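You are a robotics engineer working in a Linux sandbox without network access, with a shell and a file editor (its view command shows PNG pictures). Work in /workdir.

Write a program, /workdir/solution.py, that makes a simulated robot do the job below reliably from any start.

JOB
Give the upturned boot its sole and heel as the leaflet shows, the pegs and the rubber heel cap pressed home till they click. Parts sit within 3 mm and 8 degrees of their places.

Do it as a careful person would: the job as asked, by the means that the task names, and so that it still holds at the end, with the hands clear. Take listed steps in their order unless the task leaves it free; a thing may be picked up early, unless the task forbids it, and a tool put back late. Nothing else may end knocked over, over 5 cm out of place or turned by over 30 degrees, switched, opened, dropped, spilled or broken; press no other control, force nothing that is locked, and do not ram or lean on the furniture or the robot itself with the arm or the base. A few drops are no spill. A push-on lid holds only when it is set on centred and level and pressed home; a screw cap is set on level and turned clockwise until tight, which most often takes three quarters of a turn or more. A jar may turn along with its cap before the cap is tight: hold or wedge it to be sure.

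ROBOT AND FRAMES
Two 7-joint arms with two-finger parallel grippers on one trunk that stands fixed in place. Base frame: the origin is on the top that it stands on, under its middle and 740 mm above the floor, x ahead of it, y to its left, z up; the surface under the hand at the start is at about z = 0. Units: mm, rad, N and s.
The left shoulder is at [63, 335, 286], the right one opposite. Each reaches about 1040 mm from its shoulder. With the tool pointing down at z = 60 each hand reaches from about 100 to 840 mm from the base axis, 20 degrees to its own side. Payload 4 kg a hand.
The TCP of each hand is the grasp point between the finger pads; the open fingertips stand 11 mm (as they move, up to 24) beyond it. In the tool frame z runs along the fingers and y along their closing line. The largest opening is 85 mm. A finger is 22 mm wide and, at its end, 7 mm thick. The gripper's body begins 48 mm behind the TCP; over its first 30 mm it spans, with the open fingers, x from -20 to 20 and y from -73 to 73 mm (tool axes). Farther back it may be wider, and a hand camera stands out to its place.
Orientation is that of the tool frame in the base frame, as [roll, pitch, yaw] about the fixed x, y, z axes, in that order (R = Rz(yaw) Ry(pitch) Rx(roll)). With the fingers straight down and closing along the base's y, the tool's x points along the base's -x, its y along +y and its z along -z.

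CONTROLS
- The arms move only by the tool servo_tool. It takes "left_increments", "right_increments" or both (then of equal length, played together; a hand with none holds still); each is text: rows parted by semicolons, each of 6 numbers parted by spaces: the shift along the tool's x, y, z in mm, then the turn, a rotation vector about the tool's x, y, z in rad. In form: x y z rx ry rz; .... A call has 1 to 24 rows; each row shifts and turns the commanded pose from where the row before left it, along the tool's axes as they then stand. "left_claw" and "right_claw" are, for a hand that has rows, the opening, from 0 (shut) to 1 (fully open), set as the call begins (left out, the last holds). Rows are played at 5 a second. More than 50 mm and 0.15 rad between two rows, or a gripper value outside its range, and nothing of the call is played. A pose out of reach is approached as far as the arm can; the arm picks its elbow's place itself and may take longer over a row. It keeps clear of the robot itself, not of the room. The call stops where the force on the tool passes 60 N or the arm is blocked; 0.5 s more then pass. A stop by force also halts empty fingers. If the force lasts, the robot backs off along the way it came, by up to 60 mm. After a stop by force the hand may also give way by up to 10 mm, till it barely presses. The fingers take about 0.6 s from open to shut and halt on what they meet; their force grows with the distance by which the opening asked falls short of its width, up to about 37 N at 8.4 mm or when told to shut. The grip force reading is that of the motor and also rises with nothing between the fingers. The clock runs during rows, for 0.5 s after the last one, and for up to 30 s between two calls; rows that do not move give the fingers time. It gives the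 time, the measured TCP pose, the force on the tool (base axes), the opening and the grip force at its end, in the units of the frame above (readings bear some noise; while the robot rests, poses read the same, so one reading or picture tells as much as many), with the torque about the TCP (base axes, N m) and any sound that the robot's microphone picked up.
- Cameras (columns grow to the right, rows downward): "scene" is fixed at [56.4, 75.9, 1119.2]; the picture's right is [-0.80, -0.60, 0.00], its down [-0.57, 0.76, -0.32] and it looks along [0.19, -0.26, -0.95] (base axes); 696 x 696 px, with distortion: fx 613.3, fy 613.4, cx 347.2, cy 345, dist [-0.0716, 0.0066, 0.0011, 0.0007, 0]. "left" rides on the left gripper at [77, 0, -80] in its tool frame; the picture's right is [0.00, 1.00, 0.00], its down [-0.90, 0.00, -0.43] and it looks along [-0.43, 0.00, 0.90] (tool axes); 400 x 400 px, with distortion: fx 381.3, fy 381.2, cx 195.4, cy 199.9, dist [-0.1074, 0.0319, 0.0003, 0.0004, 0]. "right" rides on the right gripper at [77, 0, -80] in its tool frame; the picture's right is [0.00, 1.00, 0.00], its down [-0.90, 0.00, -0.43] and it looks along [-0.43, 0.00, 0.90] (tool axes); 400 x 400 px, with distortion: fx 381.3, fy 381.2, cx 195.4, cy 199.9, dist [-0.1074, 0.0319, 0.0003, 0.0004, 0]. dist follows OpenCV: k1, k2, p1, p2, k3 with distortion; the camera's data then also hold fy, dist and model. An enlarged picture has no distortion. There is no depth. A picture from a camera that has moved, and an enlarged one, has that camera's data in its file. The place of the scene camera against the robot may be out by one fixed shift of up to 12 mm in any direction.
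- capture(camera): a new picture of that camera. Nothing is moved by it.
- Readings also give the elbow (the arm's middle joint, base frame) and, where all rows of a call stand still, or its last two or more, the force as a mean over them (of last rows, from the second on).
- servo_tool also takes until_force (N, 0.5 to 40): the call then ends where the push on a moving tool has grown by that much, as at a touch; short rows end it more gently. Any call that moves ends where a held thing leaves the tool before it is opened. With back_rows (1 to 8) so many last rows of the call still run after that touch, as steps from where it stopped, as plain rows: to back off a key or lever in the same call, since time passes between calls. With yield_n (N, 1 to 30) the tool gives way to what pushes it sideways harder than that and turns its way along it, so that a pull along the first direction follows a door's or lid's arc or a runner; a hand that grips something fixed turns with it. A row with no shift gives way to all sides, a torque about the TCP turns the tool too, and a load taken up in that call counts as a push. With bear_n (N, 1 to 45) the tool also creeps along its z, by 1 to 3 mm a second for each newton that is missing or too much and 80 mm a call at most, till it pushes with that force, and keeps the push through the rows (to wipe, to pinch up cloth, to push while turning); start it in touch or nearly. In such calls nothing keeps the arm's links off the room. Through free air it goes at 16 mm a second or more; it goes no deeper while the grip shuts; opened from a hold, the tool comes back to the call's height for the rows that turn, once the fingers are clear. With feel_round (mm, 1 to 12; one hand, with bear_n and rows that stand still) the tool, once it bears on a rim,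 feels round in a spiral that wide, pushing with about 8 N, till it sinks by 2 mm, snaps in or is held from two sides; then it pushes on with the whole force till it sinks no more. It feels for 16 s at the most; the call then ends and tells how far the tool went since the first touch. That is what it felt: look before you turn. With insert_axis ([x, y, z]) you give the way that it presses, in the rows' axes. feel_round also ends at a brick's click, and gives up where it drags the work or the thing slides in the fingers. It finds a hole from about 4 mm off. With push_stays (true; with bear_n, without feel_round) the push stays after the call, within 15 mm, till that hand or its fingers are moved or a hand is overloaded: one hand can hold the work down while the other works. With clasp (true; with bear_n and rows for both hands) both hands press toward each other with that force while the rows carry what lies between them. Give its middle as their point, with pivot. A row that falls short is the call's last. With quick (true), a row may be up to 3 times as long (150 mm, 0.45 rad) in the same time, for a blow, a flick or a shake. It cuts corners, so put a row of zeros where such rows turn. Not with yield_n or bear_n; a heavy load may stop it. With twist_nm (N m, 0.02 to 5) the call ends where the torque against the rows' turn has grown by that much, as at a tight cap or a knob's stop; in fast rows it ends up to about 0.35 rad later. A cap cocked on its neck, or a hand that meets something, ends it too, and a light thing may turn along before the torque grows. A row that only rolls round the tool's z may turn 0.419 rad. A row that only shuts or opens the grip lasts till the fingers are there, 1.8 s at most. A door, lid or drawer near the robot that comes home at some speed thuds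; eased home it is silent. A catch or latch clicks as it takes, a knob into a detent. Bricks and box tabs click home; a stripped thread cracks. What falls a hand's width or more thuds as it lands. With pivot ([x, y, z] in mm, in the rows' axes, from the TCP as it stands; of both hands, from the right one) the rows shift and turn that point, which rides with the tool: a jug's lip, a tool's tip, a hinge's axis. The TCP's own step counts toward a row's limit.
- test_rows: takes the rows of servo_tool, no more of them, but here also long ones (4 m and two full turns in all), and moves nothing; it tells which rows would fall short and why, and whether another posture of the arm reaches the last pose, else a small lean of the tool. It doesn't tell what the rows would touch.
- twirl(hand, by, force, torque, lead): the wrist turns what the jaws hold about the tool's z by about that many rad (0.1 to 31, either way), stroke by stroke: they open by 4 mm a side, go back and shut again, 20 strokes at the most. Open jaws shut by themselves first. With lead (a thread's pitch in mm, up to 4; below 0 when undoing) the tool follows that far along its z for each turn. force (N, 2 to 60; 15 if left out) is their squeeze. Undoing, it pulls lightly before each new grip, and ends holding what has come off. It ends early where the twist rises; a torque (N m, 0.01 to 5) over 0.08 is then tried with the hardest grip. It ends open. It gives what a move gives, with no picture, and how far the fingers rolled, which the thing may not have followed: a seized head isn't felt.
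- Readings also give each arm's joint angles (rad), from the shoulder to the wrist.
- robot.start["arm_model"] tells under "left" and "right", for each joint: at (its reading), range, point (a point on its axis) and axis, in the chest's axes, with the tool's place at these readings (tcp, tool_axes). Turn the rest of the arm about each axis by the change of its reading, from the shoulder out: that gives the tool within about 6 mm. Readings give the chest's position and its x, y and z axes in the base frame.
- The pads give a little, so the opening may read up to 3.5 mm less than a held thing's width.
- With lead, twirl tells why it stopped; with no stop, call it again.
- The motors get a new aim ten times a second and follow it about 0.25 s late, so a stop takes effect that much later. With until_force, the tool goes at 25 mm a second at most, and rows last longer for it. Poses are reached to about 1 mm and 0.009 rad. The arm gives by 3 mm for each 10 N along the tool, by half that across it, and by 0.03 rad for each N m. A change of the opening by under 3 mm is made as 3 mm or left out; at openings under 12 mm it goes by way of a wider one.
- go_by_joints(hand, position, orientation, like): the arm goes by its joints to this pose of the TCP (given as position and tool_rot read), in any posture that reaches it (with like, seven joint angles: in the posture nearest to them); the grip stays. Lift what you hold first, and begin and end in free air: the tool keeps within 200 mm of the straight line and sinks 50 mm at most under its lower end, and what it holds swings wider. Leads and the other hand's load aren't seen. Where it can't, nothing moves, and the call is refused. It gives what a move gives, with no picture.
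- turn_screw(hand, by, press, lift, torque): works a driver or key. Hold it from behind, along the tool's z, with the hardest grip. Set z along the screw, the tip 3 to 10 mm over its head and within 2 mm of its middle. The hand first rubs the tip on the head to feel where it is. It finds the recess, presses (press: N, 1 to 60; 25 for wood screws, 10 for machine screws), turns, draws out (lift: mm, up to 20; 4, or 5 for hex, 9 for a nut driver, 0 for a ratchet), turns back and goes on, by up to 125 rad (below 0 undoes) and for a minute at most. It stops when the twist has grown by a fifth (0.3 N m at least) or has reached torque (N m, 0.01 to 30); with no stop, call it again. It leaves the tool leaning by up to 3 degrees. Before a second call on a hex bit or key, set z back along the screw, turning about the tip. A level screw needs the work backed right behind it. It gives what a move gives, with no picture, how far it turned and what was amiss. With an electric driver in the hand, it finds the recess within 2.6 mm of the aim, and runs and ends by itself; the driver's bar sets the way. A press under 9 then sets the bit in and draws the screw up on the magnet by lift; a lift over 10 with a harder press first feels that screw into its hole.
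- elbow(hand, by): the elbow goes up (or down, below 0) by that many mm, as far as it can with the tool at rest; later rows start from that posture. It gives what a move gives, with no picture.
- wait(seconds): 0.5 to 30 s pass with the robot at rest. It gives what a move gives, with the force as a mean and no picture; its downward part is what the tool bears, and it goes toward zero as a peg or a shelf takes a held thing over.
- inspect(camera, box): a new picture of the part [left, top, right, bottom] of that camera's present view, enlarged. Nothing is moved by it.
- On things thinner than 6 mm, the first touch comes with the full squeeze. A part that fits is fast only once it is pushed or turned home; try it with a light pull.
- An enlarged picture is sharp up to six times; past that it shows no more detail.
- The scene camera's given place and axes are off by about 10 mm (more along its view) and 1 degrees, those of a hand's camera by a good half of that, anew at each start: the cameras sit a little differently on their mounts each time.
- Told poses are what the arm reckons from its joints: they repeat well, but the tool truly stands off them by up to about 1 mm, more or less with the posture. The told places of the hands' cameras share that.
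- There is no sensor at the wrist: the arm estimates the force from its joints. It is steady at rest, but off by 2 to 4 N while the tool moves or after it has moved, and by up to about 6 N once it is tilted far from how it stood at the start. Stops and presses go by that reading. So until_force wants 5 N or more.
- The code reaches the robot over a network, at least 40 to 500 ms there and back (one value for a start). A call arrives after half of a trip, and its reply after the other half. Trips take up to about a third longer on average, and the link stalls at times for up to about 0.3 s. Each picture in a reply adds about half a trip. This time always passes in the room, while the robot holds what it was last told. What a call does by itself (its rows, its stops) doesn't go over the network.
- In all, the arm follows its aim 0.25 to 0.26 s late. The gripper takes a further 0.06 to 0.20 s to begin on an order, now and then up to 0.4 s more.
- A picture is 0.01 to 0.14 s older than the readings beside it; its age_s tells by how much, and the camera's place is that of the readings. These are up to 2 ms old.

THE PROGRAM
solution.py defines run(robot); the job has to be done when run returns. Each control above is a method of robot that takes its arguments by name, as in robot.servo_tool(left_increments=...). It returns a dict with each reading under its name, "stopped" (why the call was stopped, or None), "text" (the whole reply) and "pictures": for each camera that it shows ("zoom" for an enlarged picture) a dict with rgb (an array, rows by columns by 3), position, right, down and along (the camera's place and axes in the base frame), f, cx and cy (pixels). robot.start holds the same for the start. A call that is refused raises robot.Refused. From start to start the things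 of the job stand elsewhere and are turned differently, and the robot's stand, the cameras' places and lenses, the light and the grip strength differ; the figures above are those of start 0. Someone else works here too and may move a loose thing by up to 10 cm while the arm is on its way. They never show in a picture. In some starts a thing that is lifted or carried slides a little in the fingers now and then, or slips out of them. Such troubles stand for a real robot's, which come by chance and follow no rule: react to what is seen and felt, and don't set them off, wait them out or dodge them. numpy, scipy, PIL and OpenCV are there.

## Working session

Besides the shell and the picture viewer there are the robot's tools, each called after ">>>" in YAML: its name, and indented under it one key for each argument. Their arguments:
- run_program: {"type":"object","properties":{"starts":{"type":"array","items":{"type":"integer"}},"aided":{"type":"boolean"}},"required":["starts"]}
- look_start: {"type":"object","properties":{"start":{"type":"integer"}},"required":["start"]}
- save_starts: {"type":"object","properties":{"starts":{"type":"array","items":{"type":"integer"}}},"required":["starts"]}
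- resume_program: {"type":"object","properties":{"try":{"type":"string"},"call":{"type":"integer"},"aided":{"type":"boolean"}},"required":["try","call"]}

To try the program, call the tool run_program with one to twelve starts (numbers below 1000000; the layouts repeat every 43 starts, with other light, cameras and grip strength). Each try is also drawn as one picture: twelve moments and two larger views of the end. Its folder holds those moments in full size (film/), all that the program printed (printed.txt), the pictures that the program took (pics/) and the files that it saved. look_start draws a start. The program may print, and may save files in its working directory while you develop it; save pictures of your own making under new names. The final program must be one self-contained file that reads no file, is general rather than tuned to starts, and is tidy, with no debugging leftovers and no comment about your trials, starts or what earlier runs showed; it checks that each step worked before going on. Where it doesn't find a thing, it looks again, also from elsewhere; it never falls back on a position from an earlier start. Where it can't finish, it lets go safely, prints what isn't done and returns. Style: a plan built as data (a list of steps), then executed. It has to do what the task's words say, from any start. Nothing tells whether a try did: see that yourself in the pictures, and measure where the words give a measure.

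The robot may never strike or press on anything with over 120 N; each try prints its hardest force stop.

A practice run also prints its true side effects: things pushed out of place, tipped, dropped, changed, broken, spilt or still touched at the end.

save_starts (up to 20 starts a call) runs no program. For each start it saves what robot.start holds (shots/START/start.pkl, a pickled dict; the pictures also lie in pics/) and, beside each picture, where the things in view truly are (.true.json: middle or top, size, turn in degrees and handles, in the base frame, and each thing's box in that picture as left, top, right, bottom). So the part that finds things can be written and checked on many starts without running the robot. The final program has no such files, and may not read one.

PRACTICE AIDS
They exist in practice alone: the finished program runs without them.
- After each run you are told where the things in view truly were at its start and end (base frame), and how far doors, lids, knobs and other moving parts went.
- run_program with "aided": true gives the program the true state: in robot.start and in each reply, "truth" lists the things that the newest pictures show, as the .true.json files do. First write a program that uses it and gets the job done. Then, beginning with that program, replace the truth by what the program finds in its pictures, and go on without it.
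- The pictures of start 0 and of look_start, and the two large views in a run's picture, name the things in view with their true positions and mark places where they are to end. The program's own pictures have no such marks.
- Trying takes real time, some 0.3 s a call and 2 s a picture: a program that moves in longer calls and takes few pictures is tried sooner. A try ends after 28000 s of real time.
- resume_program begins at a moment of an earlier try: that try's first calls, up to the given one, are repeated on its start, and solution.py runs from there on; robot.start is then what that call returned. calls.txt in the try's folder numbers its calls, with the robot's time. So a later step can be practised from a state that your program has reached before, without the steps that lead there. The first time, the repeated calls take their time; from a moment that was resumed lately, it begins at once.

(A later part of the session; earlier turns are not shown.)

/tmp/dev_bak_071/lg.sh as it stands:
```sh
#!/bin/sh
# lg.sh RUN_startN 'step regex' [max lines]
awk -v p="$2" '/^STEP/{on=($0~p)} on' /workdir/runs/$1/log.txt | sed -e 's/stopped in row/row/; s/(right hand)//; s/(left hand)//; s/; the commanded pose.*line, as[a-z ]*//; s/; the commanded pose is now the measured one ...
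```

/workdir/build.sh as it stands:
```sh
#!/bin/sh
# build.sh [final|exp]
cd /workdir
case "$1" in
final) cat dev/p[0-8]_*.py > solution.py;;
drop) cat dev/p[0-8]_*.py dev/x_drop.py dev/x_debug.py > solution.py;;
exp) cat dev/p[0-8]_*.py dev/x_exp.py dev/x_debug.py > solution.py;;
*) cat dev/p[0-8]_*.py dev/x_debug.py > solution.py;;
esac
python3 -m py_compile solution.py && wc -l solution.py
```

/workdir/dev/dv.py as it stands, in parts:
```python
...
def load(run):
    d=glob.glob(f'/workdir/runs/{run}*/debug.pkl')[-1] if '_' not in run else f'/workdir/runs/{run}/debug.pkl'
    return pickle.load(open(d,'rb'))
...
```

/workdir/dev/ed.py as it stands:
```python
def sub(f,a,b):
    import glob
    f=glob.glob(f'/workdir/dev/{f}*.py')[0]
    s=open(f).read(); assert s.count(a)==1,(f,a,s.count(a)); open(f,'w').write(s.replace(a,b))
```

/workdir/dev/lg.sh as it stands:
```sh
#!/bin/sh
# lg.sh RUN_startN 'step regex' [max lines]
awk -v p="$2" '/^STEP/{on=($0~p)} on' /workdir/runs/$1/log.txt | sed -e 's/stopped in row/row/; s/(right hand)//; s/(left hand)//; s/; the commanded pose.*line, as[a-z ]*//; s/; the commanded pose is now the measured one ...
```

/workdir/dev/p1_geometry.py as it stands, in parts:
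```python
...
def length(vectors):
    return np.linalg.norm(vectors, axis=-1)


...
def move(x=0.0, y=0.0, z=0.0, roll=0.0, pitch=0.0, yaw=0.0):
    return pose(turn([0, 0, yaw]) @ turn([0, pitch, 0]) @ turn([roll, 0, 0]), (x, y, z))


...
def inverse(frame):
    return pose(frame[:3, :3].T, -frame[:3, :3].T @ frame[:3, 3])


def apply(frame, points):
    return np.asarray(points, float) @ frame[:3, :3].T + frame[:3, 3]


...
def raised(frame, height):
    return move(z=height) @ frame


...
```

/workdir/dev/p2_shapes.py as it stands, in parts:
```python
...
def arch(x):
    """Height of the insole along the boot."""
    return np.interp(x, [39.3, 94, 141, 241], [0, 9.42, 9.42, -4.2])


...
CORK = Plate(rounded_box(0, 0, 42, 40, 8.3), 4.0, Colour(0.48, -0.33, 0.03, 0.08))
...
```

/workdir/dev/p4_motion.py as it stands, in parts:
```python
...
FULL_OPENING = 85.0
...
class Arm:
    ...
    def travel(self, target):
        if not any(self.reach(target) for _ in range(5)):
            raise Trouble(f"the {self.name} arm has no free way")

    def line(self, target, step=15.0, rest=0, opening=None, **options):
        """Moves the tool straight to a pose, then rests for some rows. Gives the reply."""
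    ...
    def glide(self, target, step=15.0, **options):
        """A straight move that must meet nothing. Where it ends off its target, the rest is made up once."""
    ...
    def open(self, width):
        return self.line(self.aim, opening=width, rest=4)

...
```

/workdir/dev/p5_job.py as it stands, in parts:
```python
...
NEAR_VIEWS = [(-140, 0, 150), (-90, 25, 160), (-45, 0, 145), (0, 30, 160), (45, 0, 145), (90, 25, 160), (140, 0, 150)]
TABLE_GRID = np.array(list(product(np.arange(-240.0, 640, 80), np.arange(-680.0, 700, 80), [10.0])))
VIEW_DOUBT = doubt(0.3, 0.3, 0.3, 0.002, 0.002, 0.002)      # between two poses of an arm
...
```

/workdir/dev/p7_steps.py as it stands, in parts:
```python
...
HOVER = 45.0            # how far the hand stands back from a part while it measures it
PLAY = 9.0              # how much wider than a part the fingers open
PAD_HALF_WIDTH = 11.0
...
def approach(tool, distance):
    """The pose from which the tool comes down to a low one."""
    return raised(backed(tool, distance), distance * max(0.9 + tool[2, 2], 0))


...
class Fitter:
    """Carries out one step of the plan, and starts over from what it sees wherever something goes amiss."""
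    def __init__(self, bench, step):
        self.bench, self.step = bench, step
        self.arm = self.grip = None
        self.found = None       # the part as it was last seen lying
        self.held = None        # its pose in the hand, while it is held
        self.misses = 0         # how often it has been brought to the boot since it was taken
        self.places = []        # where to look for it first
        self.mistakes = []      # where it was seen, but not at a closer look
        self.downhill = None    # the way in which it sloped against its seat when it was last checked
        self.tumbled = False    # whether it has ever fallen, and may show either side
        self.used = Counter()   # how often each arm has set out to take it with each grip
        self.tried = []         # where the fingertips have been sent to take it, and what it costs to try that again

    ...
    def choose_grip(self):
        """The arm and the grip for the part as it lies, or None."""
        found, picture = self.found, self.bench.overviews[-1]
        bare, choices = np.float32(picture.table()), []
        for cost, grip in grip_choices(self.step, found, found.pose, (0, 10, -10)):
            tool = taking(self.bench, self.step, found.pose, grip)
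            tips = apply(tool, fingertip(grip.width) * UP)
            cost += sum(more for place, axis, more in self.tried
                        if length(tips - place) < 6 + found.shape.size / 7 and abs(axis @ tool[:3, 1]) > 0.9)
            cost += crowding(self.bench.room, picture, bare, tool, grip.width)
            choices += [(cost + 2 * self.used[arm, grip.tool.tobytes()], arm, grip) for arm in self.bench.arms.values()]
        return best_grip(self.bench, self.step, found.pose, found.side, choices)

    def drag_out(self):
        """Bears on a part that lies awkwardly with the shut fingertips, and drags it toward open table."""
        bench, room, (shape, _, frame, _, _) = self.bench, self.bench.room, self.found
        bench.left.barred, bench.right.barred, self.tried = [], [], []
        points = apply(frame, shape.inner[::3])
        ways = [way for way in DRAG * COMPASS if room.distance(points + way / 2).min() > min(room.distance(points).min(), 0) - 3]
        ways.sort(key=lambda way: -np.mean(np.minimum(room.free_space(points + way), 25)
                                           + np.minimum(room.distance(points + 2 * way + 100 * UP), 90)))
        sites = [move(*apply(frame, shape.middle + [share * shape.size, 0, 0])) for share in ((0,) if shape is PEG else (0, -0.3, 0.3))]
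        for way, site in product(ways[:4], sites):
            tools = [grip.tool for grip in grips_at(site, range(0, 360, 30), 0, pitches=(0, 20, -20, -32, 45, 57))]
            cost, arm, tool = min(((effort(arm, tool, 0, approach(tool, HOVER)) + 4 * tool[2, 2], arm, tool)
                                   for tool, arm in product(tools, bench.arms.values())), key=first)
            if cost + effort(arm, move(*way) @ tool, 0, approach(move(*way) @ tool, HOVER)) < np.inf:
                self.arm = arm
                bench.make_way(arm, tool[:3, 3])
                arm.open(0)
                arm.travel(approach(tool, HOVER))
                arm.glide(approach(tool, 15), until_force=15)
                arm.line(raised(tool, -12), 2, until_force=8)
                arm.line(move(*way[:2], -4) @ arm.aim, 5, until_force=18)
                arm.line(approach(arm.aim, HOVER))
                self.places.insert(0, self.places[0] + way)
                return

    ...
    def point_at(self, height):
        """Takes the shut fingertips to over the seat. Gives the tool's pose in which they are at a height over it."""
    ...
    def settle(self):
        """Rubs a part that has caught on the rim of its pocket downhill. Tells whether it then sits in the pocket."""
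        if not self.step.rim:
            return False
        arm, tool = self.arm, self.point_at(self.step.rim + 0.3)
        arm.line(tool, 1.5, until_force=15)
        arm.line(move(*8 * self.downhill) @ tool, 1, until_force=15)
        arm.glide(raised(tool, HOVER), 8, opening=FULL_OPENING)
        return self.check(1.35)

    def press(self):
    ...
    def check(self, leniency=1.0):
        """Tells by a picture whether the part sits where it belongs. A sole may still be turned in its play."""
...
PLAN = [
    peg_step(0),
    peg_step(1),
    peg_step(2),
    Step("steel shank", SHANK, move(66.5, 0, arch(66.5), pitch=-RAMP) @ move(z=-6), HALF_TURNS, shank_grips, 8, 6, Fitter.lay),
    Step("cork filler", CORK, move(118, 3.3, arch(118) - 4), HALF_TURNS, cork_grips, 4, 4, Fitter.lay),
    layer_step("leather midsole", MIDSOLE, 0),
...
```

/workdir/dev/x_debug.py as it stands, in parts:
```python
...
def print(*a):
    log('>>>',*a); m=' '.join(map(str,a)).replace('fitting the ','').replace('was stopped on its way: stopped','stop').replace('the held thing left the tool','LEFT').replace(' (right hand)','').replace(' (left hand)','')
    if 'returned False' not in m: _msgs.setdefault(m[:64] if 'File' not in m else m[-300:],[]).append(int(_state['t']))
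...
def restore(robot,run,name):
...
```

```bash
cd /workdir; cat /tmp/t1.py; cat dev/ed.py; dev/lg.sh 089_start155 'midsole' 40 170
```

```text
from off import *
b=bench_at('089_start155','leather midsole')
room,arms,name,target=pickle.load(open('/workdir/runs/089_start155/noroute0.pkl','rb'))
vars(b.room).update(room)
for n,(aim,ang,w,load) in arms.items():
    a=b.arms[n]; a.aim=a.tool=aim; a.angles=ang; a.width=w; a.load=load
arm=b.right; idle=b.left
print(arm.aim[:3,3],idle.aim[:3,3],target[:3,3], idle.linkage.shoulder, arm.linkage.shoulder)
places=[np.array([329.5,431.5,21]),b.room.boot[:3,3]]
def distance(angles):
    balls = idle.balls(angles, idle.width)
    rods = [(place * [1, 1, 0], place * [1, 1, 0] + 700 * UP) for place in places]
    rods += [(top, arm.linkage.shoulder + 400 * UP) for _, top in rods]
    return min(np.min(rod_distance(balls[:, :3], *rod) - balls[:, 3]) for rod in rods)
print('now',distance(idle.angles))
for yaw, (reach, height, pitch) in product(np.arange(-120, 121, 15), ((270, 330, 0), (400, 400, 10), (380, 660, 40))):
    tool = move(*idle.linkage.shoulder[:2], height, yaw=yaw * DEGREE) @ move(reach) @ downward(0, pitch * DEGREE)
    angles = idle.solve(tool)
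    if angles is not None:
        g=idle.gaps(idle.balls(angles,85))
        print(yaw,reach,tool[:3,3].round(),'gaps',g.min(1).round(),'dist %.0f'%distance(angles),'dj %.1f'%np.abs(angles - idle.angles).max())
n,o=b.room.walls; print(np.c_[n,o].round(2)[::4])
def sub(f,a,b):
    import glob
    f=glob.glob(f'/workdir/dev/{f}*.py')[0]
    s=open(f).read(); assert s.count(a)==1,(f,a,s.count(a)); open(f,'w').write(s.replace(a,b))
STEP leather midsole call 153
 l reach t318 #154 [258.4 365.8 204.5] err [ 0.17 -0.19 0.28 0.03 0.17 0.01] w14.8/0 F[-1. -1. 0.] 
 l line t320 #155 [258.4 365.8 204.5] err [ 0.17 -0.19 0.28 0.03 0.17 0.01] w85.2/0 F[-1. -1. -0.] {'opening': 85.0} 
 fit47 MIDSOLE p[51] (329.62 431.55 21.24 | -0.24 9.08 -139.74) sup 1.00 moved [ 2.77 -1.83 7.49 -0.1 9.08 -1.71]
 fit48 MIDSOLE p[52] (329.53 431.51 21.79 | -0.18 9.26 -139.73) sup 1.00 moved [ 0.04 -0.02 0.29 0.06 0.19 0.01]
 grip right (13.34 0.02 21.23 | 180.00 -10.00 180.00) pitch 10 cost 0.0 side 1 cpu 0.4
 route right None cpu 1.5
 r reach t312 #157 [305.7 411. 83.1] err [-226.13 283.72 -225.62 -7.08 -18.73 40.16] w50.8/0 F[ 0. -2. 1.] 
 route right None cpu 1.6
 r reach t312 #157 [305.7 411. 83.1] err [-226.13 283.72 -225.62 -7.08 -18.73 40.16] w50.8/0 F[ 0. -2. 1.] 
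 route right None cpu 2.4
 r reach t312 #157 [305.7 411. 83.1] err [-226.13 283.72 -225.62 -7.08 -18.73 40.16] w50.8/0 F[ 0. -2. 1.] 
 route right None cpu 2.2
 r reach t312 #157 [305.7 411. 83.1] err [-226.13 283.72 -225.62 -7.08 -18.73 40.16] w50.8/0 F[ 0. -2. 1.] 
 route right None cpu 1.8
 r reach t312 #157 [305.7 411. 83.1] err [-226.13 283.72 -225.62 -7.08 -18.73 40.16] w50.8/0 F[ 0. -2. 1.] 
>>> leather midsole: the right arm has no free way
 l reach t331 #158 [257.4 363.2 212.4] err [ 0.39 -0.16 -0.32 -0.1 0.17 0.01] w85.2/0 F[-1. -1. -2.] 
 fit49 MIDSOLE p[53] (329.53 431.41 20.73 | -0.16 8.92 -139.77) sup 1.00 moved [-0.18 -1.33 -0.58 -0.02 8.92 -1.76]
 fit50 MIDSOLE p[54] (329.41 431.36 21.52 | -0.09 9.16 -139.75) sup 1.00 moved [ 0.05 -0.03 0.47 0.06 0.24 0.02]
 grip right (23.27 -0.21 20.83 | 180.00 -10.00 180.00) pitch 10 cost 0.5 side 1 cpu 0.6
 route right None cpu 3.3
 r reach t312 #160 [298. 404.9 80.9] err [-216.48 284.43 -223.63 -6.96 -18.67 40.14] w50.8/0 F[ 0. -2. 1.] 
 route right None cpu 2.5
 r reach t312 #160 [298. 404.9 80.9] err [-216.48 284.43 -223.63 -6.96 -18.67 40.14] w50.8/0 F[ 0. -2. 1.] 
 route right None cpu 3.7
 r reach t312 #160 [298. 404.9 80.9] err [-216.48 284.43 -223.63 -6.96 -18.67 40.14] w50.8/0 F[ 0. -2. 1.] 
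 route right None cpu 2.0
 r reach t312 #160 [298. 404.9 80.9] err [-216.48 284.43 -223.63 -6.96 -18.67 40.14] w50.8/0 F[ 0. -2. 1.] 
 route right None cpu 3.7
 r reach t312 #160 [298. 404.9 80.9] err [-216.48 284.43 -223.63 -6.96 -18.67 40.14] w50.8/0 F[ 0. -2. 1.] 
>>> leather midsole: the right arm has no free way
 l reach t341 #161 [257.9 362.8 212.4] err [-0.33 -0.01 -0.08 0.03 0.17 0.01] w85.2/0 F[-1. -1. -2.] 
 fit51 MIDSOLE p[55] (329.66 431.63 20.71 | -0.19 8.93 -139.76) sup 1.00 moved [ 2.02 -1.22 -0.48 -0.05 8.93 -1.74]
 fit52 MIDSOLE p[56] (329.58 431.57 21.58 | -0.02 9.18 -139.74) sup 1.00 moved [ 0.02 -0.01 0.52 0.16 0.25 0.02]
 grip right (13.34 0.02 21.23 | 180.00 10.00 0.00) pitch -10 cost 0.0 side 1 cpu 1.0
 route right None cpu 4.5
 r reach t312 #163 [305.7 411.3 82.9] err [ 226.62 -284.48 -224.74 -23.72 8.75 -137.77] w50.8/0 F[ 0. -2. 1.] 
 route right None cpu 2.8
 r reach t312 #163 [305.7 411.3 82.9] err [ 226.62 -284.48 -224.74 -23.72 8.75 -137.77] w50.8/0 F[ 0. -2. 1.] 
```

```bash
cd /workdir/dev; cat > /tmp/e1.py <<'E'
from ed import *
sub('p5','''        for yaw, (reach, height, pitch) in product(np.arange(-120, 121, 15), ((270, 330, 0), (400, 400, 10), (380, 660, 40))):
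''','''        for yaw, (reach, height, pitch) in product(np.arange(-120, 121, 15), PARKED):
''')
sub('p5','''TABLE_GRID = ''','''PARKED = [(180, 310, -8), (270, 330, 0), (400, 400, 10), (380, 660, 40)]        # reach, height and pitch of an idle hand
TABLE_GRID = ''')
sub('p7','''        self.tried = []         # where''','''        self.balked = Counter() # how often each arm has found no way to it
        self.tried = []         # where''')
sub('p7','''            choices += [(cost + 2 * self.used[arm, grip.tool.tobytes()], arm, grip) for arm in self.bench.arms.values()]
''','''            choices += [(cost + 2 * self.used[arm, grip.tool.tobytes()] + 4 * self.balked[arm], arm, grip)
                        for arm in self.bench.arms.values()]
''')
sub('p7','''        arm.travel(approach(tool, HOVER))
        arm.open(grip.width + PLAY)
''','''        self.balked[arm] += 1
        arm.travel(approach(tool, HOVER))
        self.balked[arm] -= 1
        arm.open(grip.width + PLAY)
''')
E
PYTHONPATH=.:$PYTHONPATH python3 /tmp/e1.py; cat /tmp/ck.py; cd ..; dev/lg.sh 089_start156 'cork' 50 190; grep -n "CORK\b" dev/p2*.py
```

```text
import glob,re,sys
import numpy as np
np.set_printoptions(precision=2,suppress=True,linewidth=200)
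rows=[]
for f in sorted(glob.glob('runs/0[4-7]*/log.txt')):
    L=open(f).read().split('STEP ')
    for s in L:
        if s.startswith(sys.argv[1]):
            ls=s.split('\n'); grip=None
            for i,l in enumerate(ls):
                m=re.match(r'\s+grip (\w+) \((.*?)\|(.*?)\)',l)
                if m: grip=(m[1][0],[float(v) for v in m[3].split()])
                if 'fit' in l and sys.argv[2] in l and i>3 and 'opening' in ls[i-2] and ' line ' in ls[i-1] and 'opening' not in ls[i-1] and grip:
                    mv=np.array([float(v) for v in re.search(r'moved \[(.*)\]',l)[1].split()]); p=[float(v) for v in re.search(r'\((.*)\)',l)[1].replace('|','').split()]
                    if p[2]<130: continue
                    flip=np.sign(np.sin(np.radians(p[5])))*-1
                    er=re.search(r'err \[(.*?)\]',ls[i-3]); er=np.array([float(v) for v in er[1].split()])[:3] if er else np.zeros(3)
                    rows.append((f[5:17],grip[0],round((grip[1][2]+(180 if flip<0 else 0))%360),mv*[flip,flip,1,flip,flip,1],er))
                    break
for yaw in sorted({r[2] for r in rows}):
    R=[r for r in rows if r[2]==yaw]; M=np.array([r[3] for r in R]); print('yaw',yaw,len(R),'mean',M.mean(0),'std',M.std(0),'err',np.mean([r[4] for r in R],0),np.std([r[4] for r in R],0))
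for r in rows:
    if np.abs(r[3][3:5]).max()>2.5 or abs(r[3][2])>2.2: print(*r)
STEP cork filler call 147
 r reach t336 #148 [ 316. -251.9 136.6] err [-0.37 0.07 -0.12 0.21 -0. -0.15] w20.8/0 F[-1. 1. 1.] 
 r line t338 #149 [ 316. -251.9 136.6] err [-0.18 -0.05 -0.02 0.21 -0. -0.27] w85.2/0 F[-1. 1. 1.] {'opening': 85.0} 
 fit42 CORK p[46] (293.67 -265.04 16.77 | 0.06 0.00 88.64) sup 1.00 moved [-0.61 1.05 -0.23 0.06 0. -1.36]
 fit43 CORK p[47] (293.50 -265.13 16.60 | -0.11 -0.16 88.55) sup 1.00 moved [-0.1 0.18 -0.17 -0.17 -0.17 -0.09]
 grip right (0.00 0.43 25.22 | 180.00 10.00 -90.00) pitch -10 cost 0.0 side 1 cpu 0.2
 r reach t341 #152 [ 300.7 -265.5 86.2] err [ 0.47 0.28 -0.03 0.19 -0.14 -0.1 ] w85.2/0 F[-1. -1. 2.] 
 r line t342 #153 [ 300.7 -265.5 86.2] err [ 0.45 0.28 -0.13 0.23 -0.08 -0.22] w51.2/0 F[-1. -1. 2.] {'opening': 51.0} 
 fit44 CORK p[47, 48] (293.37 -265.11 17.18 | -0.11 -0.21 88.54) sup 1.00 moved [ 0.01 0.13 0.58 0. -0.04 -0.01]
 r line t344 #155 [ 297. -265.4 66. ] err [ 0.11 0.21 0.03 0.19 -0.08 -0.22] w51.2/0 F[ 1. -2. -0.] u15 
 r line t347 #156 [ 292.9 -265.2 42.4] err [ 0.13 -0.1 0.08 0.19 -0.08 -0.22] w51.2/0 F[ 1. -0. 3.] u8 
 r line t348 #157 [ 292.9 -265.2 42.4] err [ 0.11 -0.1 -0.02 0.19 -0.08 -0.22] w42.0/28 F[ 1. -0. 3.] {'opening': 22.0} 
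 r line t350 #158 [ 292.9 -265.2 87.4] err [-0.46 0.21 -0.43 0.07 -0.08 -0.22] w42.0/28 F[-0. -1. 3.] 
 fit45 CORK p[49] (292.49 -265.54 62.28 | -0.53 0.51 88.30) sup 1.00 moved [-0.34 0.67 -0.03 -0.44 0.72 -0.21]
 r reach t355 #161 [271.2 -41.5 198.3] err [-0.56 0.01 -0.1 0.07 -0.11 0.15] w42.0/28 F[ 2. -2. 2.] 
 fit46 CORK p[50] (270.34 -41.69 173.21 | 0.10 -0.25 90.25) sup 1.00 moved [-0.01 0.14 -0.17 0.06 -0.19 -0.15]
 r line t357 #163 [271.3 -41.1 182. ] err [-0.13 0.3 -0.11 0.23 -0.1 -0.16] w42.0/28 F[ 1. -2. 0.] u8 
 r line t358 #164 [271.3 -41.1 177.6] err [-0.24 -0.11 -0.77 0.23 0.02 -0.16] w42.0/28 F[-0. -1. 1.] u8 
 r line t360 #165 [271.3 -41.1 177.6] err [-0.11 -0. -0.59 -0.04 0.02 -0.04] w50.8/0 F[ 1. -1. 2.] {'opening': 51.0} 
 r line t361 #166 [271.3 -41.1 222.6] err [ 0.56 -0.18 -0.31 0.02 0.19 -0.05] w50.8/0 F[ 1. -2. -0.] 
 fit47 CORK p[51] (271.01 -40.57 149.77 | 0.04 6.19 -88.72) sup 1.00 moved [-0.39 0.03 1.06 -0. 6.19 0.68]
 r reach t362 #168 [271. -41.4 222.4] err [-0.09 0.3 0.09 -0.03 -0.17 0.13] w50.8/0 F[ 0. -1. 1.] 
 r line t365 #169 [271. -41.4 187.4] err [-0.18 -0.3 0.09 0.09 -0.11 0.13] w0.0/20 F[-0. -1. 0.] {'opening': 0.0} 
 r line t367 #170 [271. -41.4 177.4] err [ 0.12 -0.09 -1.51 0.21 -0.06 0.13] w0.0/20 F[0. 0. 4.] u15 
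 r line t369 #171 [271.1 -49.4 177.4] err [-0.16 -0.5 -0.81 0.21 -0.11 0.07] w0.0/20 F[-1. 2. 4.] u15 
 r line t371 #172 [271. -41.4 222.4] err [-0.29 0.3 -0.21 0.09 -0.23 0.13] w85.2/0 F[-1. -1. -0.] {'opening': 85.0} 
 fit48 CORK p[52] (270.80 -39.92 150.07 | 0.07 5.86 -88.68) sup 1.00 moved [-1.07 -0.16 1.37 0.04 5.86 0.72]
>>> cork filler: settle False
>>> cork filler: attempt returned False
 r reach t373 #174 [257.2 -50.9 269.2] err [-0.63 -0.23 -0.1 -0.14 0.11 -0.17] w85.2/0 F[ 1. -2. -0.] 
 fit49 CORK p[53] (271.23 -39.91 148.02 | -0.10 -0.06 91.28) sup 0.97 moved [-0.32 -0.03 -0.66 -0.09 -0.06 1.28]
 fit50 CORK p[54] (271.27 -39.78 149.00 | 0.55 -1.83 91.09) sup 1.00 moved [ 0.01 -0.08 0.97 0.64 -1.78 -0.19]
 r reach t376 #177 [274.4 -40.5 206.4] err [-0.23 -0.22 -0.11 -0.19 0.03 0.1 ] w85.2/0 F[-1. -1. 1.] 
 fit51 CORK p[55] (270.91 -40.17 149.84 | 0.09 6.32 -88.82) sup 1.00 moved [-0.79 -0.06 1.13 0.05 6.32 0.58]
 r reach t378 #179 [271. -41.4 222.4] err [-0.71 0.04 -0.01 0.21 0. 0.1 ] w85.2/0 F[ 1. 0. -0.] 
 r line t380 #180 [271. -41.4 187.4] err [-0.07 -0.04 0.19 0.21 -0.11 0.1 ] w0.0/22 F[-2. 0. 1.] {'opening': 0.0} 
 r line t382 #181 [271. -41.4 177.4] err [ 0.68 0.07 -2.01 0.21 0.23 0.16] w0.0/22 F[ 0. -1. 7.] u15 
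 r line t384 #182 [271. -49.4 177.4] err [ 0.1 0.42 -1.01 0.21 0. 0.05] w0.0/23 F[-2. 0. 5.] u15 
 r line t386 #183 [271. -41.4 222.4] err [ 0.08 0.29 -0.41 0.21 -0.11 0.22] w85.2/0 F[ 0. -1. 2.] {'opening': 85.0} 
 fit52 CORK p[56] (269.84 -39.04 149.81 | -0.13 6.17 -89.23) sup 1.00 moved [-1.94 -1.11 1.1 -0.14 6.17 0.18]
>>> cork filler: settle False
 grip right (0.00 0.00 23.93 | 180.00 0.00 0.00) pitch 0 cost 0.0 side 1 cpu 0.2
 r reach t391 #185 [272. -42. 217.9] err [ 0.38 -0.36 -0.2 0.23 -0.11 0.1 ] w85.2/0 F[ 0. -2. 0.] 
 r line t392 #186 [272. -42. 217.9] err [ 0.28 -0.36 -0.1 0.23 -0.11 0.1 ] w49.1/0 F[ 0. -2. 0.] {'opening': 49.0} 
 fit53 CORK p[54, 57] (270.27 -39.26 149.17 | -0.11 -6.47 90.91) sup 0.92 moved [ 0.22 1.04 0.13 -0.67 -4.64 -0.16]
 r line t394 #188 [270.3 -44.7 196.8] err [-0.2 -0.17 -0.34 0.02 0.12 -0.08] w49.1/0 F[-0. -1. 1.] u15 
 r line t397 #189 [270.3 -42. 172.9] err [-0.51 -0.08 -2.13 0.04 0.12 -0.19] w49.1/0 F[-1. 0. 6.] u8 
 r line t399 #190 [270.3 -42. 172.9] err [ 0.96 1.45 -5.48 -0.25 0.01 -0.19] w20.4/0 F[-2. -4. 15.] {'opening': 20.0} 
 r line t401 #191 [270.3 -42. 172.9] err [ 0.88 1.35 -5.69 -0.25 0.01 -0.19] w49.1/0 F[-1. 1. 2.] {'opening': 49.0} 
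 r line t402 #192 [270.3 -44.7 196.8] err [-0.2 -0.37 -0.34 0.14 0.06 -0.08] w49.1/0 F[ 3. -1. 2.] 
132:CORK = Plate(rounded_box(0, 0, 42, 40, 8.3), 4.0, Colour(0.48, -0.33, 0.03, 0.08))
```

```bash
cd /workdir; sed -i 's#runs/0\[4-7\]\*#runs/0[6-9]*#' /tmp/ck.py; python3 /tmp/ck.py cork CORK; python3 /tmp/ck.py steel SHANK; grep -l "shank: settle" runs/*/log.txt; grep -c "filler: settle" runs/*/log.txt | grep -v ":0"
```

```text
yaw 0 2 mean [-0.55 -0.28  0.41 -0.01  3.37 -0.05] std [0.34 0.49 1.04 0.15 3.21 0.18] err [ 0.07  0.04 -0.42] [0.35 0.2  0.1 ]
yaw 90 20 mean [-0.06  0.31 -0.35  0.81  0.03 -0.09] std [0.32 0.32 0.59 2.14 0.12 0.29] err [-0.   -0.02 -0.09] [0.26 0.3  0.32]
yaw 180 5 mean [-0.38 -0.24 -0.64  0.02 -0.77 -0.27] std [0.22 0.19 0.46 0.16 1.57 0.22] err [-0.18  0.01 -0.22] [0.26 0.12 0.16]
yaw 270 21 mean [-0.22  0.15 -0.22  0.55  0.3  -0.06] std [0.3  0.36 0.5  1.41 1.33 0.42] err [ 0.01 -0.08  0.05] [0.22 0.17 0.34]
060_start32/ r 90 [-0.29 -0.45 -0.36  4.37 -0.07 -0.25] [-0.19  0.49 -0.1 ]
075_start130 r 90 [-0.67  0.39  1.58  6.28  0.04  0.34] [ 0.47 -0.63 -0.44]
075_start135 r 90 [-0.27  0.46  1.02  6.58  0.14 -0.02] [ 0.24 -0.34 -0.04]
083_start143 r 270 [-0.8   0.19  0.64  5.1  -0.56  0.23] [ 0.37 -0.35 -0.39]
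083_start150 r 0 [-0.89 -0.77  1.46 -0.16  6.57 -0.23] [ 0.42 -0.15 -0.51]
089_start153 l 180 [-0.33 -0.4  -1.17 -0.25 -3.84 -0.22] [-0.26 -0.02 -0.12]
089_start154 r 270 [-0.07 -0.07 -0.43  4.4  -0.01  0.13] [ 0.16 -0.28  0.77]
089_start156 r 270 [-0.39  0.03  1.06 -0.    6.19  0.68] [-0.24 -0.11 -0.77]
yaw 0 13 mean [-0.42 -0.2   0.76 -0.01  0.03  0.05] std [0.29 0.37 0.97 0.29 0.93 0.26] err [ 0.12 -0.09 -0.08] [0.24 0.28 0.42]
yaw 180 34 mean [-0.07 -0.08  0.13  0.01  0.07  0.01] std [0.53 0.36 0.56 0.14 1.14 0.48] err [-0.02 -0.02  0.06] [0.26 0.24 0.28]
075_start132 l 0 [-0.87 -0.73  3.19 -0.89  0.51  0.09] [ 0.09 -0.03 -0.04]
075_start135 r 180 [-0.05 -0.22 -0.1  -0.01  3.79  0.09] [-0.37 -0.11  0.28]
089_start153 l 180 [-0.77 -0.31  0.69  0.05 -4.4   0.5 ] [ 0.35 -0.05 -0.04]
runs/077_start135/log.txt
runs/078_start135/log.txt
runs/089_start153/log.txt
runs/076_start135/log.txt:1
runs/083_start143/log.txt:1
runs/083_start150/log.txt:1
runs/089_start154/log.txt:1
runs/089_start156/log.txt:6
```

```bash
cd /workdir; cat dev/p2*.py | sed -n 1,138p
```

```text
# ------------------------------------------------------------------------------------------------------------ shapes
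# The boot's frame has its origin in the rear peg hole, x toward the toe and z up. Soles, lifts and the cap have theirs
# under their rear hole, the other parts under their middle.

INSOLE = [(-12.4, 0), (-11, -9.2), (-5.4, -16.1), (5, -20.6), (20, -23.7), (40, -25.7), (58, -26.9), (76, -28.5),
          (94, -29.8), (112, -30.1), (130.1, -28.5), (146.4, -24.3), (158.6, -18.2), (167, -10.7), (171, -0.1),
          (170.6, 10.2), (165.5, 19.4), (155.9, 25.4), (141.9, 29.8), (126, 31.5), (110, 31.4), (93.9, 29.5),
          (77.9, 26.9), (66, 25.1), (56, 24.5), (40, 24.6), (20, 23.5), (5, 20.7), (-5.4, 16.1), (-11, 9.2)]
HOLES = [(22, -12), (22, 12), (0, 0)]
BREAST = 36.0           # where the flat front of the heel lies
SEAT_HEIGHT = 142.6     # of the boot's heel seat above the table
RAMP = np.arctan2(9.42, 54.7)
PEG_LENGTH, PEG_RADIUS, PEG_CHAMFER, PEG_DEPTH = 34.5, 3.0, 1.2, 8.0
PEG_TOP = PEG_LENGTH - PEG_DEPTH

# A colour as log(red / green), log(blue / green) and log(green), each less that of the table, and their tolerances.
Colour = namedtuple("Colour", "red blue light hue_spread light_spread shiny", defaults=(0.06, 0.35, False))


def arch(x):
    """Height of the insole along the boot."""
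    return np.interp(x, [39.3, 94, 141, 241], [0, 9.42, 9.42, -4.2])


def resample(loop, spacing):
    """Evenly spaced points along a closed polygon."""
    loop = np.vstack([loop, loop[:1]])
    run = np.r_[0, np.cumsum(length(np.diff(loop, axis=0)))]
    spots = np.linspace(0, run[-1], int(run[-1] / spacing), endpoint=False)
    return np.c_[np.interp(spots, run, loop[:, 0]), np.interp(spots, run, loop[:, 1])]


def sole_outline(margin):
    knots = np.array(INSOLE + INSOLE[:1])
    run = np.r_[0, np.cumsum(length(np.diff(knots, axis=0)))]
    curve, spots = CubicSpline(run, knots, bc_type="periodic"), np.arange(0, run[-1], 0.5)
    return curve(spots) + margin * unit(curve(spots, 1))[:, ::-1] * [1, -1]


def heel_outline(margin):
    outline = sole_outline(margin)
    return outline[outline[:, 0] <= BREAST + 0.25]


def rounded_box(x, y, size_x, size_y, radius):
    angles = (np.arange(64) + 0.5) * np.pi / 32
    ring = np.c_[np.cos(angles), np.sin(angles)]
    return (x, y) + np.sign(ring) * (size_x / 2 - radius, size_y / 2 - radius) + radius * ring


def peg_holes(radius):
    return [rounded_box(x, y, 2 * radius, 2 * radius, radius) for x, y in HOLES]


class Plate:
    """A flat or arched part, given by the outlines in its upper face (all anticlockwise)."""

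    shading = 0.6       # how much the log of the brightness varies over it

    def __init__(self, outline, thickness, colour, holes=(), pockets=(), arched=False, top=None):
        self.outline, self.holes, self.thickness, self.colour = outline, holes, thickness, colour
        self.top = thickness if top is None else top
        self.arched = arched
        self.size = np.ptp(outline[:, 0])
        self.middle = self.on_top((outline.min(0) + outline.max(0))[None] / 2)[0]
        loops = [(outline, 1, 1.2 + self.size / 80)] + [(loop, -1, 1.3) for loop in holes]
        edges = []
        for loop, side, spacing in loops + [(loop, -1, 4.0) for loop in pockets]:
            fine = self.on_top(resample(loop, spacing / 4))
            tangents = unit(np.roll(fine, -1, axis=0) - np.roll(fine, 1, axis=0))
            edges.append(np.c_[fine, tangents, side * np.cross(tangents, UP), np.full(len(fine), side > 0)][::4])
        edges = np.vstack(edges)
        self.points, self.tangents, self.outward = edges[:, :3], edges[:, 3:6], edges[:, 6:9]
        self.walls = edges[:, 9] * thickness
        self.inner = (self.points - 2.0 * self.outward)[self.walls > 0]

    def on_top(self, places):
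        return np.c_[places, self.top + self.arched * arch(places[:, 0])]

    def reshaped(self, along, across):
        """The part with its length and its width scaled; -1 across turns it over."""
        sign, centre = int(np.sign(across)), self.middle[:2] * [1, 0]
        outline, *holes = [(loop[::sign] - centre) * [along, across] + centre for loop in [self.outline, *self.holes]]
        return Plate(outline, self.thickness, self.colour, holes, arched=sign * self.arched)

    def edges(self, eye):
        """Points on the edges seen from the eye, their tangents, outward directions and the walls under them."""
        return self.points, self.tangents, self.outward, self.walls


class Peg:
    """A chamfered dowel along z."""

    colour, arched, holes, shading = Colour(0.42, -0.2, -0.05, 0.12, 0.5), False, (), 3.0
    size = top = PEG_LENGTH
    middle = PEG_LENGTH / 2 * UP
    inner = np.outer(np.arange(2, PEG_LENGTH - 1), UP)

    def edges(self, eye):
        """The silhouette from the eye: two straight sides and the two rounded ends."""
        view = unit(self.middle - eye)
        side = unit(np.cross(view, UP))
        along = np.cross(side, view)
        heights = np.outer(np.linspace(2, PEG_LENGTH - 2, 26), UP)
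        points = [heights + PEG_RADIUS * side, heights - PEG_RADIUS * side]
        outward = [np.tile(side, (26, 1)), np.tile(-side, (26, 1))]
        angles = np.linspace(25, 155, 9) * DEGREE
        for end, sign in ((0, -1), (PEG_LENGTH, 1)):
            normals = np.outer(np.cos(angles), side) + sign * np.outer(np.sin(angles), along)
            spokes = unit(normals * [1, 1, 0])
            face = end * UP + (PEG_RADIUS - PEG_CHAMFER) * spokes
            shoulder = (end - sign * PEG_CHAMFER) * UP + PEG_RADIUS * spokes
            points.append(np.where(np.sum((face - shoulder) * normals, axis=1, keepdims=True) > 0, face, shoulder))
            outward.append(normals)
        points, outward = np.vstack(points), np.vstack(outward)
        tangents = np.cross(view, outward)
        tangents[:52] = UP
        return points, tangents, outward, np.zeros(len(points))


BOOT = Plate(sole_outline(0), 7.0, Colour(0.33, -0.175, 0.27), peg_holes(3.25), arched=True, top=0,
             pockets=[rounded_box(66.5, 0, 52, 14, 3.2), rounded_box(118, 3.5, 44, 42, 8.2)])
PEG_BLOCK = Plate(rounded_box(0, 0, 140, 40, 0.5), 16.0, Colour(0.125, 0.155, 0.03, 0.05))
PEG = Peg()
LYING = move(-PEG_LENGTH / 2, 0, PEG_RADIUS, pitch=np.pi / 2)       # a peg's pose when it lies on the origin
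# How a loose peg looks from above, lying and standing, with its pose in that outline's frame.
PEG_OUTLINES = [(Plate(rounded_box(0, 0, PEG_LENGTH, 6, 1), PEG_RADIUS, PEG.colour), LYING),
                (Plate(rounded_box(0, 0, 7, 7, 3.5), 25.0, PEG.colour), move())]
SHANK = Plate(rounded_box(0, 0, 50, 12, 3.1), 1.5, Colour(0.17, 0.12, 0.45, 0.035, 0.4, shiny=True))
CORK = Plate(rounded_box(0, 0, 42, 40, 8.3), 4.0, Colour(0.48, -0.33, 0.03, 0.08))
MIDSOLE = Plate(sole_outline(1.5), 4.0, Colour(0.48, -0.32, 0.1, 0.07), peg_holes(3.5), arched=True)
OUTSOLE = Plate(sole_outline(1.5), 4.5, Colour(0.25, 0.115, -0.68), peg_holes(3.5), arched=True)
BROWN_LIFT = Plate(heel_outline(0.5), 4.4, Colour(0.55, -0.085, -0.5, 0.08), peg_holes(3.55))
CREAM_LIFT = Plate(heel_outline(-0.33), 4.4, Colour(0.26, -0.085, 0.46), peg_holes(3.55))
RED_LIFT = Plate(heel_outline(-1.1), 4.4, Colour(0.92, 0.01, -0.66, 0.14), peg_holes(3.55))
CAP = Plate(heel_outline(-1.63), 6.6, Colour(0.245, 0.115, -0.65))
```

```bash
cd /workdir; python3 - <<'E'
import json,glob
f=sorted(glob.glob('shots/3/pics/*.true.json'))
d=json.load(open(f[0]))
print(f)
for t in (d if isinstance(d,list) else d.values()):
    print(str(t)[:300])
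E
ls runs/089_start156
```

```text
['shots/3/pics/000_left.true.json', 'shots/3/pics/000_right.true.json', 'shots/3/pics/000_scene.true.json']
0.0
[{'name': 'rubber outsole', 'centre': [205.0, 264.0, 9.0], 'size': [186.0, 65.0, 14.0], 'yaw': -58.0, 'tilt': 1, 'foot_top_z': [0.0, 17.0]}, {'name': 'brown heel lift', 'centre': [412.0, -361.0, 19.0], 'size': [49.0, 51.0, 4.0], 'yaw': -92.0, 'tilt': 0, 'foot_top_z': [17.0, 22.0]}, {'name': 'cream h
calls.txt
debug.pkl
film
film.png
log.txt
pics
printed.txt
solution.py
states.pkl
```

```bash
cd /workdir/dev; cat > /tmp/e1.py <<'E'
from ed import *
sub('p7','''        """Rubs a part that has caught on the rim of its pocket downhill. Tells whether it then sits in the pocket."""
        if not self.step.rim:
            return False
        arm, tool = self.arm, self.point_at(self.step.rim + 0.3)
        arm.line(tool, 1.5, until_force=15)
        arm.line(move(*8 * self.downhill) @ tool, 1, until_force=15)
        arm.glide(raised(tool, HOVER), 8, opening=FULL_OPENING)
        return self.check(1.35)
''','''        """Shoves a part that has caught on the rim of its pocket downhill: the cork by its raised edge, the thin shank
        by its back. Tells whether it then sits in the pocket."""
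        if not self.step.rim:
            return False
        arm, way, tool = self.arm, self.downhill, self.point_at(self.step.rim + 0.3)
        lead = CORK.size / 2 + 5 + np.abs(way @ tool[:3, :2]) @ (PAD_HALF_WIDTH, 7) if self.step.shape is CORK else 0
        start = move(*-lead * way) @ tool
        arm.glide(raised(start, 8), 8)
        arm.line(start, 1.5, until_force=15)
        arm.line(move(*9 * way) @ start, 1, until_force=12)
        arm.glide(raised(arm.aim, 10), 5)
        arm.glide(raised(tool, HOVER), 8, opening=FULL_OPENING)
        return self.check(1.35)
''')
sub('p7','move(118, 3.3, arch(118) - 4)','move(118.2, 2.9, arch(118) - 4)')
E
PYTHONPATH=.:$PYTHONPATH python3 /tmp/e1.py; cd ..
cat > dev/x_exp.py <<'E'


def experiment(robot):
    best=[]
    for run in ('089_start156','083_start143','083_start150','089_start154','075_start130','089_start153','075_start135'):
        states,start=_pk.load(open(f'/workdir/runs/{run}/states.pkl','rb'))
        for name in ('steel shank','cork filler','leather midsole'):
            st=states[name]
            best.append((min(length(np.array(robot.start[n+'_position'])-st['arms'][n]['aim'][:3,3]) for n in ('left','right')),run))
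    run=min(best)[1]
    b,plan=restore(robot,run,'cork filler')
    for a in b.arms.values(): a.aim=a.tool
    arm=min(b.arms.values(),key=lambda a:length(a.tool[:3,3]-b.room.boot[:3,3]))
    step=plan[0] if length(apply(inverse(b.room.boot),arm.tool[:3,3])[0:1]-118)<25 else PLAN[3]
    f=Fitter(b,step); f.arm=b.active=arm
    print(run,step.name,'check',f.check(),f.downhill)
    f.settle()
E
./build.sh exp; for r in 083_start143 083_start150 089_start154 075_start130; do dev/lg.sh $r cork 24 110 | grep -B1 -m3 "CORK.* 1[45].\.[0-9]* |" | tail -2; done; dev/lg.sh 089_start153 steel 30 130 | tail -14
```

```text
2098 solution.py
 r line t384 #163 [269.4 -42.1 222.5] err [ 0.55 -0.25 -0.52 0.07 0.16 -0.24] w51.5/0 F[ 0. 0. -1.] 
 fit50 CORK p[50] (270.29 -41.00 149.08 | 5.10 -0.56 -89.73) sup 0.98 moved [-0.8 0.19 0.64 5.1 -0.56 0.23]
 r line t321 #149 [320.3 109.3 220.8] err [ 0.02 -0.36 -0.7 0.04 0.02 0.19] w49.2/0 F[ 0. 0. -2.] 
 fit49 CORK p[49] (319.71 109.36 149.51 | -0.18 6.57 -90.25) sup 0.99 moved [-0.89 -0.77 1.46 -0.16 6.57 -0.23
 r line t317 #157 [321.2 7.5 220.2] err [ 0.06 -0.18 -0.23 0.11 0.11 0.06] w50.7/0 F[-2. 0. -2.] 
 fit52 CORK p[50] (321.22 7.44 147.55 | 4.40 -0.02 -89.67) sup 1.00 moved [-0.07 -0.07 -0.43 4.4 -0.01 0.13]
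 r line t308 #149 [271.2 58.6 220.4] err [ 0.07 0.06 -0.34 0.18 0.31 -0.22] w50.7/0 F[-1. -1. -2.] 
 fit46 CORK p[49] (271.85 58.52 149.88 | -6.28 -0.02 90.56) sup 0.94 moved [ 0.67 -0.39 1.58 -6.28 -0.04 0.34]
 l reach t299 #130 [216.4 58.9 195.3] err [-0.36 0.39 0.42 0.06 -0.04 -0.2 ] w11.9/43 F[ 1. -2. -0.] 
 fit40 SHANK p[42] (216.53 58.62 169.59 | -0.40 11.24 89.96) sup 0.90 moved [-0.54 0.01 -0.26 -0.19 1.44 -0.16]
 l line t300 #132 [216.4 58.8 179.1] err [ 0.04 0.05 -0.02 0.05 0.27 -0.22] w11.9/43 F[ 0. -0. 1.] u8 
 l line t302 #133 [216.4 58.8 175.4] err [ 0.35 -0.05 -0.04 0.09 0.27 -0.12] w11.9/44 F[ 1. -1. 1.] u8 
 l line t303 #134 [216.4 58.8 175.4] err [ 0.39 -0.05 0.05 0.07 0.27 -0.17] w20.8/0 F[ 1. -1. 1.] {'opening': 21.0} 
 l line t304 #135 [216.4 58.8 220.4] err [-0.4 0.16 -0.81 -0.15 -0.02 -0.01] w20.8/0 F[ 1. -1. -1.] 
 fit41 SHANK p[43] (216.39 59.49 142.25 | -0.05 -14.17 -89.53) sup 0.95 moved [-0.77 -0.31 0.69 0.05 -4.4 0.5 ]
 l reach t307 #137 [216.7 63.9 216.9] err [ 0.1 -0.39 0.15 -0.05 -0.09 -0.19] w20.8/0 F[-1. 1. -1.] 
 l line t309 #138 [216.7 63.9 185.9] err [-0.01 -0.09 -0.37 -0.05 -0.09 -0.19] w0.0/35 F[ 0. -0. 0.] {'opening': 0.0} 
 l line t312 #139 [216.7 63.9 171.9] err [ 1.03 -0.1 -1.11 0. 0.03 -0.13] w0.0/33 F[-0. 1. 4.] u15 
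 l line t314 #140 [216.6 71.8 170.6] err [ 0.37 -0.48 0.24 0.02 -0.09 -0.19] w0.0/35 F[-1. -1. 0.] u15 
 l line t316 #141 [216.7 63.9 216.9] err [-0.12 0.01 -0.29 0.03 0.03 0.09] w85.3/0 F[-2. 0. -0.] {'opening': 85.0} 
 fit42 SHANK p[44] (216.45 58.83 141.64 | 0.12 -9.90 -89.85) sup 1.00 moved [-0.12 -0.25 -0.01 0.15 -0.13 0.19]
>>> steel shank: settle True
```

>>> resume_program:
  try: "089_start156"
  call: 166

```text
start 156: the program ran to its end; ended at 377 s after 11 calls; force stops 0; side effects: none; picture: runs/090_start156/film.png
truly, at the start (base frame, mm): leather midsole middle [339.0, 218.0, 21.0], turned 82.0 degrees; rubber outsole middle [160.0, 10.0, 10.0], turned -61.0 degrees; brown heel lift middle [389.0, -352.0, 19.0], turned -92.0 degrees; cream heel lift middle [395.0, -183.0, 19.0], turned -92.0 degrees; red heel lift middle [392.0, -268.0, 19.0], turned -92.0 degrees; steel shank middle [296.0, -180.0, 19.0], turned -92.0 degrees; cork filler middle [293.0, -265.0, 19.0], turned -92.0 degrees; rubber heel cap middle [289.0, -349.0, 21.0], turned -92.0 degrees; leaflet middle [587.0, 71.0, 133.0], turned -89.0 degrees; heel board middle [337.0, -267.0, 9.0], turned -92.0 degrees
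truly, at the end (base frame, mm): leather midsole middle [339.0, 218.0, 21.0], turned 82.0 degrees; rubber outsole middle [160.0, 10.0, 10.0], turned -61.0 degrees; cream heel lift middle [395.0, -183.0, 19.0], turned -92.0 degrees; red heel lift middle [392.0, -268.0, 19.0], turned -92.0 degrees; steel shank middle [267.0, 10.0, 145.0], turned 89.0 degrees; cork filler middle [271.0, -42.0, 150.0], turned -90.0 degrees; beech peg middle [255.0, 54.0, 152.0], turned -90.0 degrees; beech peg middle [279.0, 54.0, 152.0], turned -120.0 degrees; beech peg middle [267.0, 76.0, 152.0], turned 120.0 degrees; rubber heel cap middle [289.0, -349.0, 21.0], turned -92.0 degrees; peg block middle [102.0, -192.0, 8.0], turned -87.0 degrees; heel board middle [337.0, -267.0, 9.0], turned -92.0 degrees; leaflet middle [587.0, 71.0, 133.0], turned -89.0 degrees; sole board middle [283.0, 296.0, 14.0], turned -112.0 degrees
089_start156 cork filler check False [-1.   -0.06  0.  ] @363 | cork filler: settle True @376
```

>>> resume_program:
  try: "083_start143"
  call: 163

```text
start 143: the program ran to its end; ended at 400 s after 11 calls; force stops 0; side effects: none; picture: runs/091_start143/film.png
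truly, at the start (base frame, mm): leather midsole middle [369.0, 301.0, 11.0], turned 97.0 degrees; rubber outsole middle [99.0, 146.0, 7.0], turned -38.0 degrees; brown heel lift middle [402.0, -380.0, 19.0], turned -92.0 degrees; cream heel lift middle [409.0, -211.0, 19.0], turned -92.0 degrees; red heel lift middle [406.0, -296.0, 19.0], turned -92.0 degrees; steel shank middle [310.0, -208.0, 19.0], turned -92.0 degrees; cork filler middle [306.0, -293.0, 19.0], turned -92.0 degrees; beech peg middle [205.0, -214.0, 21.0], turned -105.0 degrees; beech peg middle [194.0, -253.0, 21.0], turned -105.0 degrees; beech peg middle [184.0, -291.0, 21.0], turned -105.0 degrees; rubber heel cap middle [302.0, -377.0, 21.0], turned -92.0 degrees; leaflet middle [571.0, 81.0, 133.0], turned -94.0 degrees; heel board middle [351.0, -295.0, 9.0], turned -92.0 degrees
truly, at the end (base frame, mm): leather midsole middle [369.0, 301.0, 11.0], turned 97.0 degrees; rubber outsole middle [99.0, 146.0, 7.0], turned -38.0 degrees; cream heel lift middle [409.0, -211.0, 19.0], turned -92.0 degrees; red heel lift middle [406.0, -296.0, 19.0], turned -92.0 degrees; steel shank middle [267.0, 10.0, 145.0], turned 90.0 degrees; cork filler middle [271.0, -41.0, 150.0], turned -90.0 degrees; beech peg middle [255.0, 54.0, 152.0], turned -90.0 degrees; beech peg middle [279.0, 54.0, 152.0], turned -90.0 degrees; beech peg middle [267.0, 76.0, 152.0], turned -121.0 degrees; rubber heel cap middle [302.0, -377.0, 21.0], turned -92.0 degrees; peg block middle [194.0, -253.0, 8.0], turned -104.0 degrees; heel board middle [351.0, -295.0, 9.0], turned -92.0 degrees; leaflet middle [571.0, 81.0, 133.0], turned -94.0 degrees; sole board middle [265.0, 241.0, 14.0], turned -92.0 degrees
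083_start143 cork filler check False [-0.99  0.1   0.  ] @386 | cork filler: settle True @399
```

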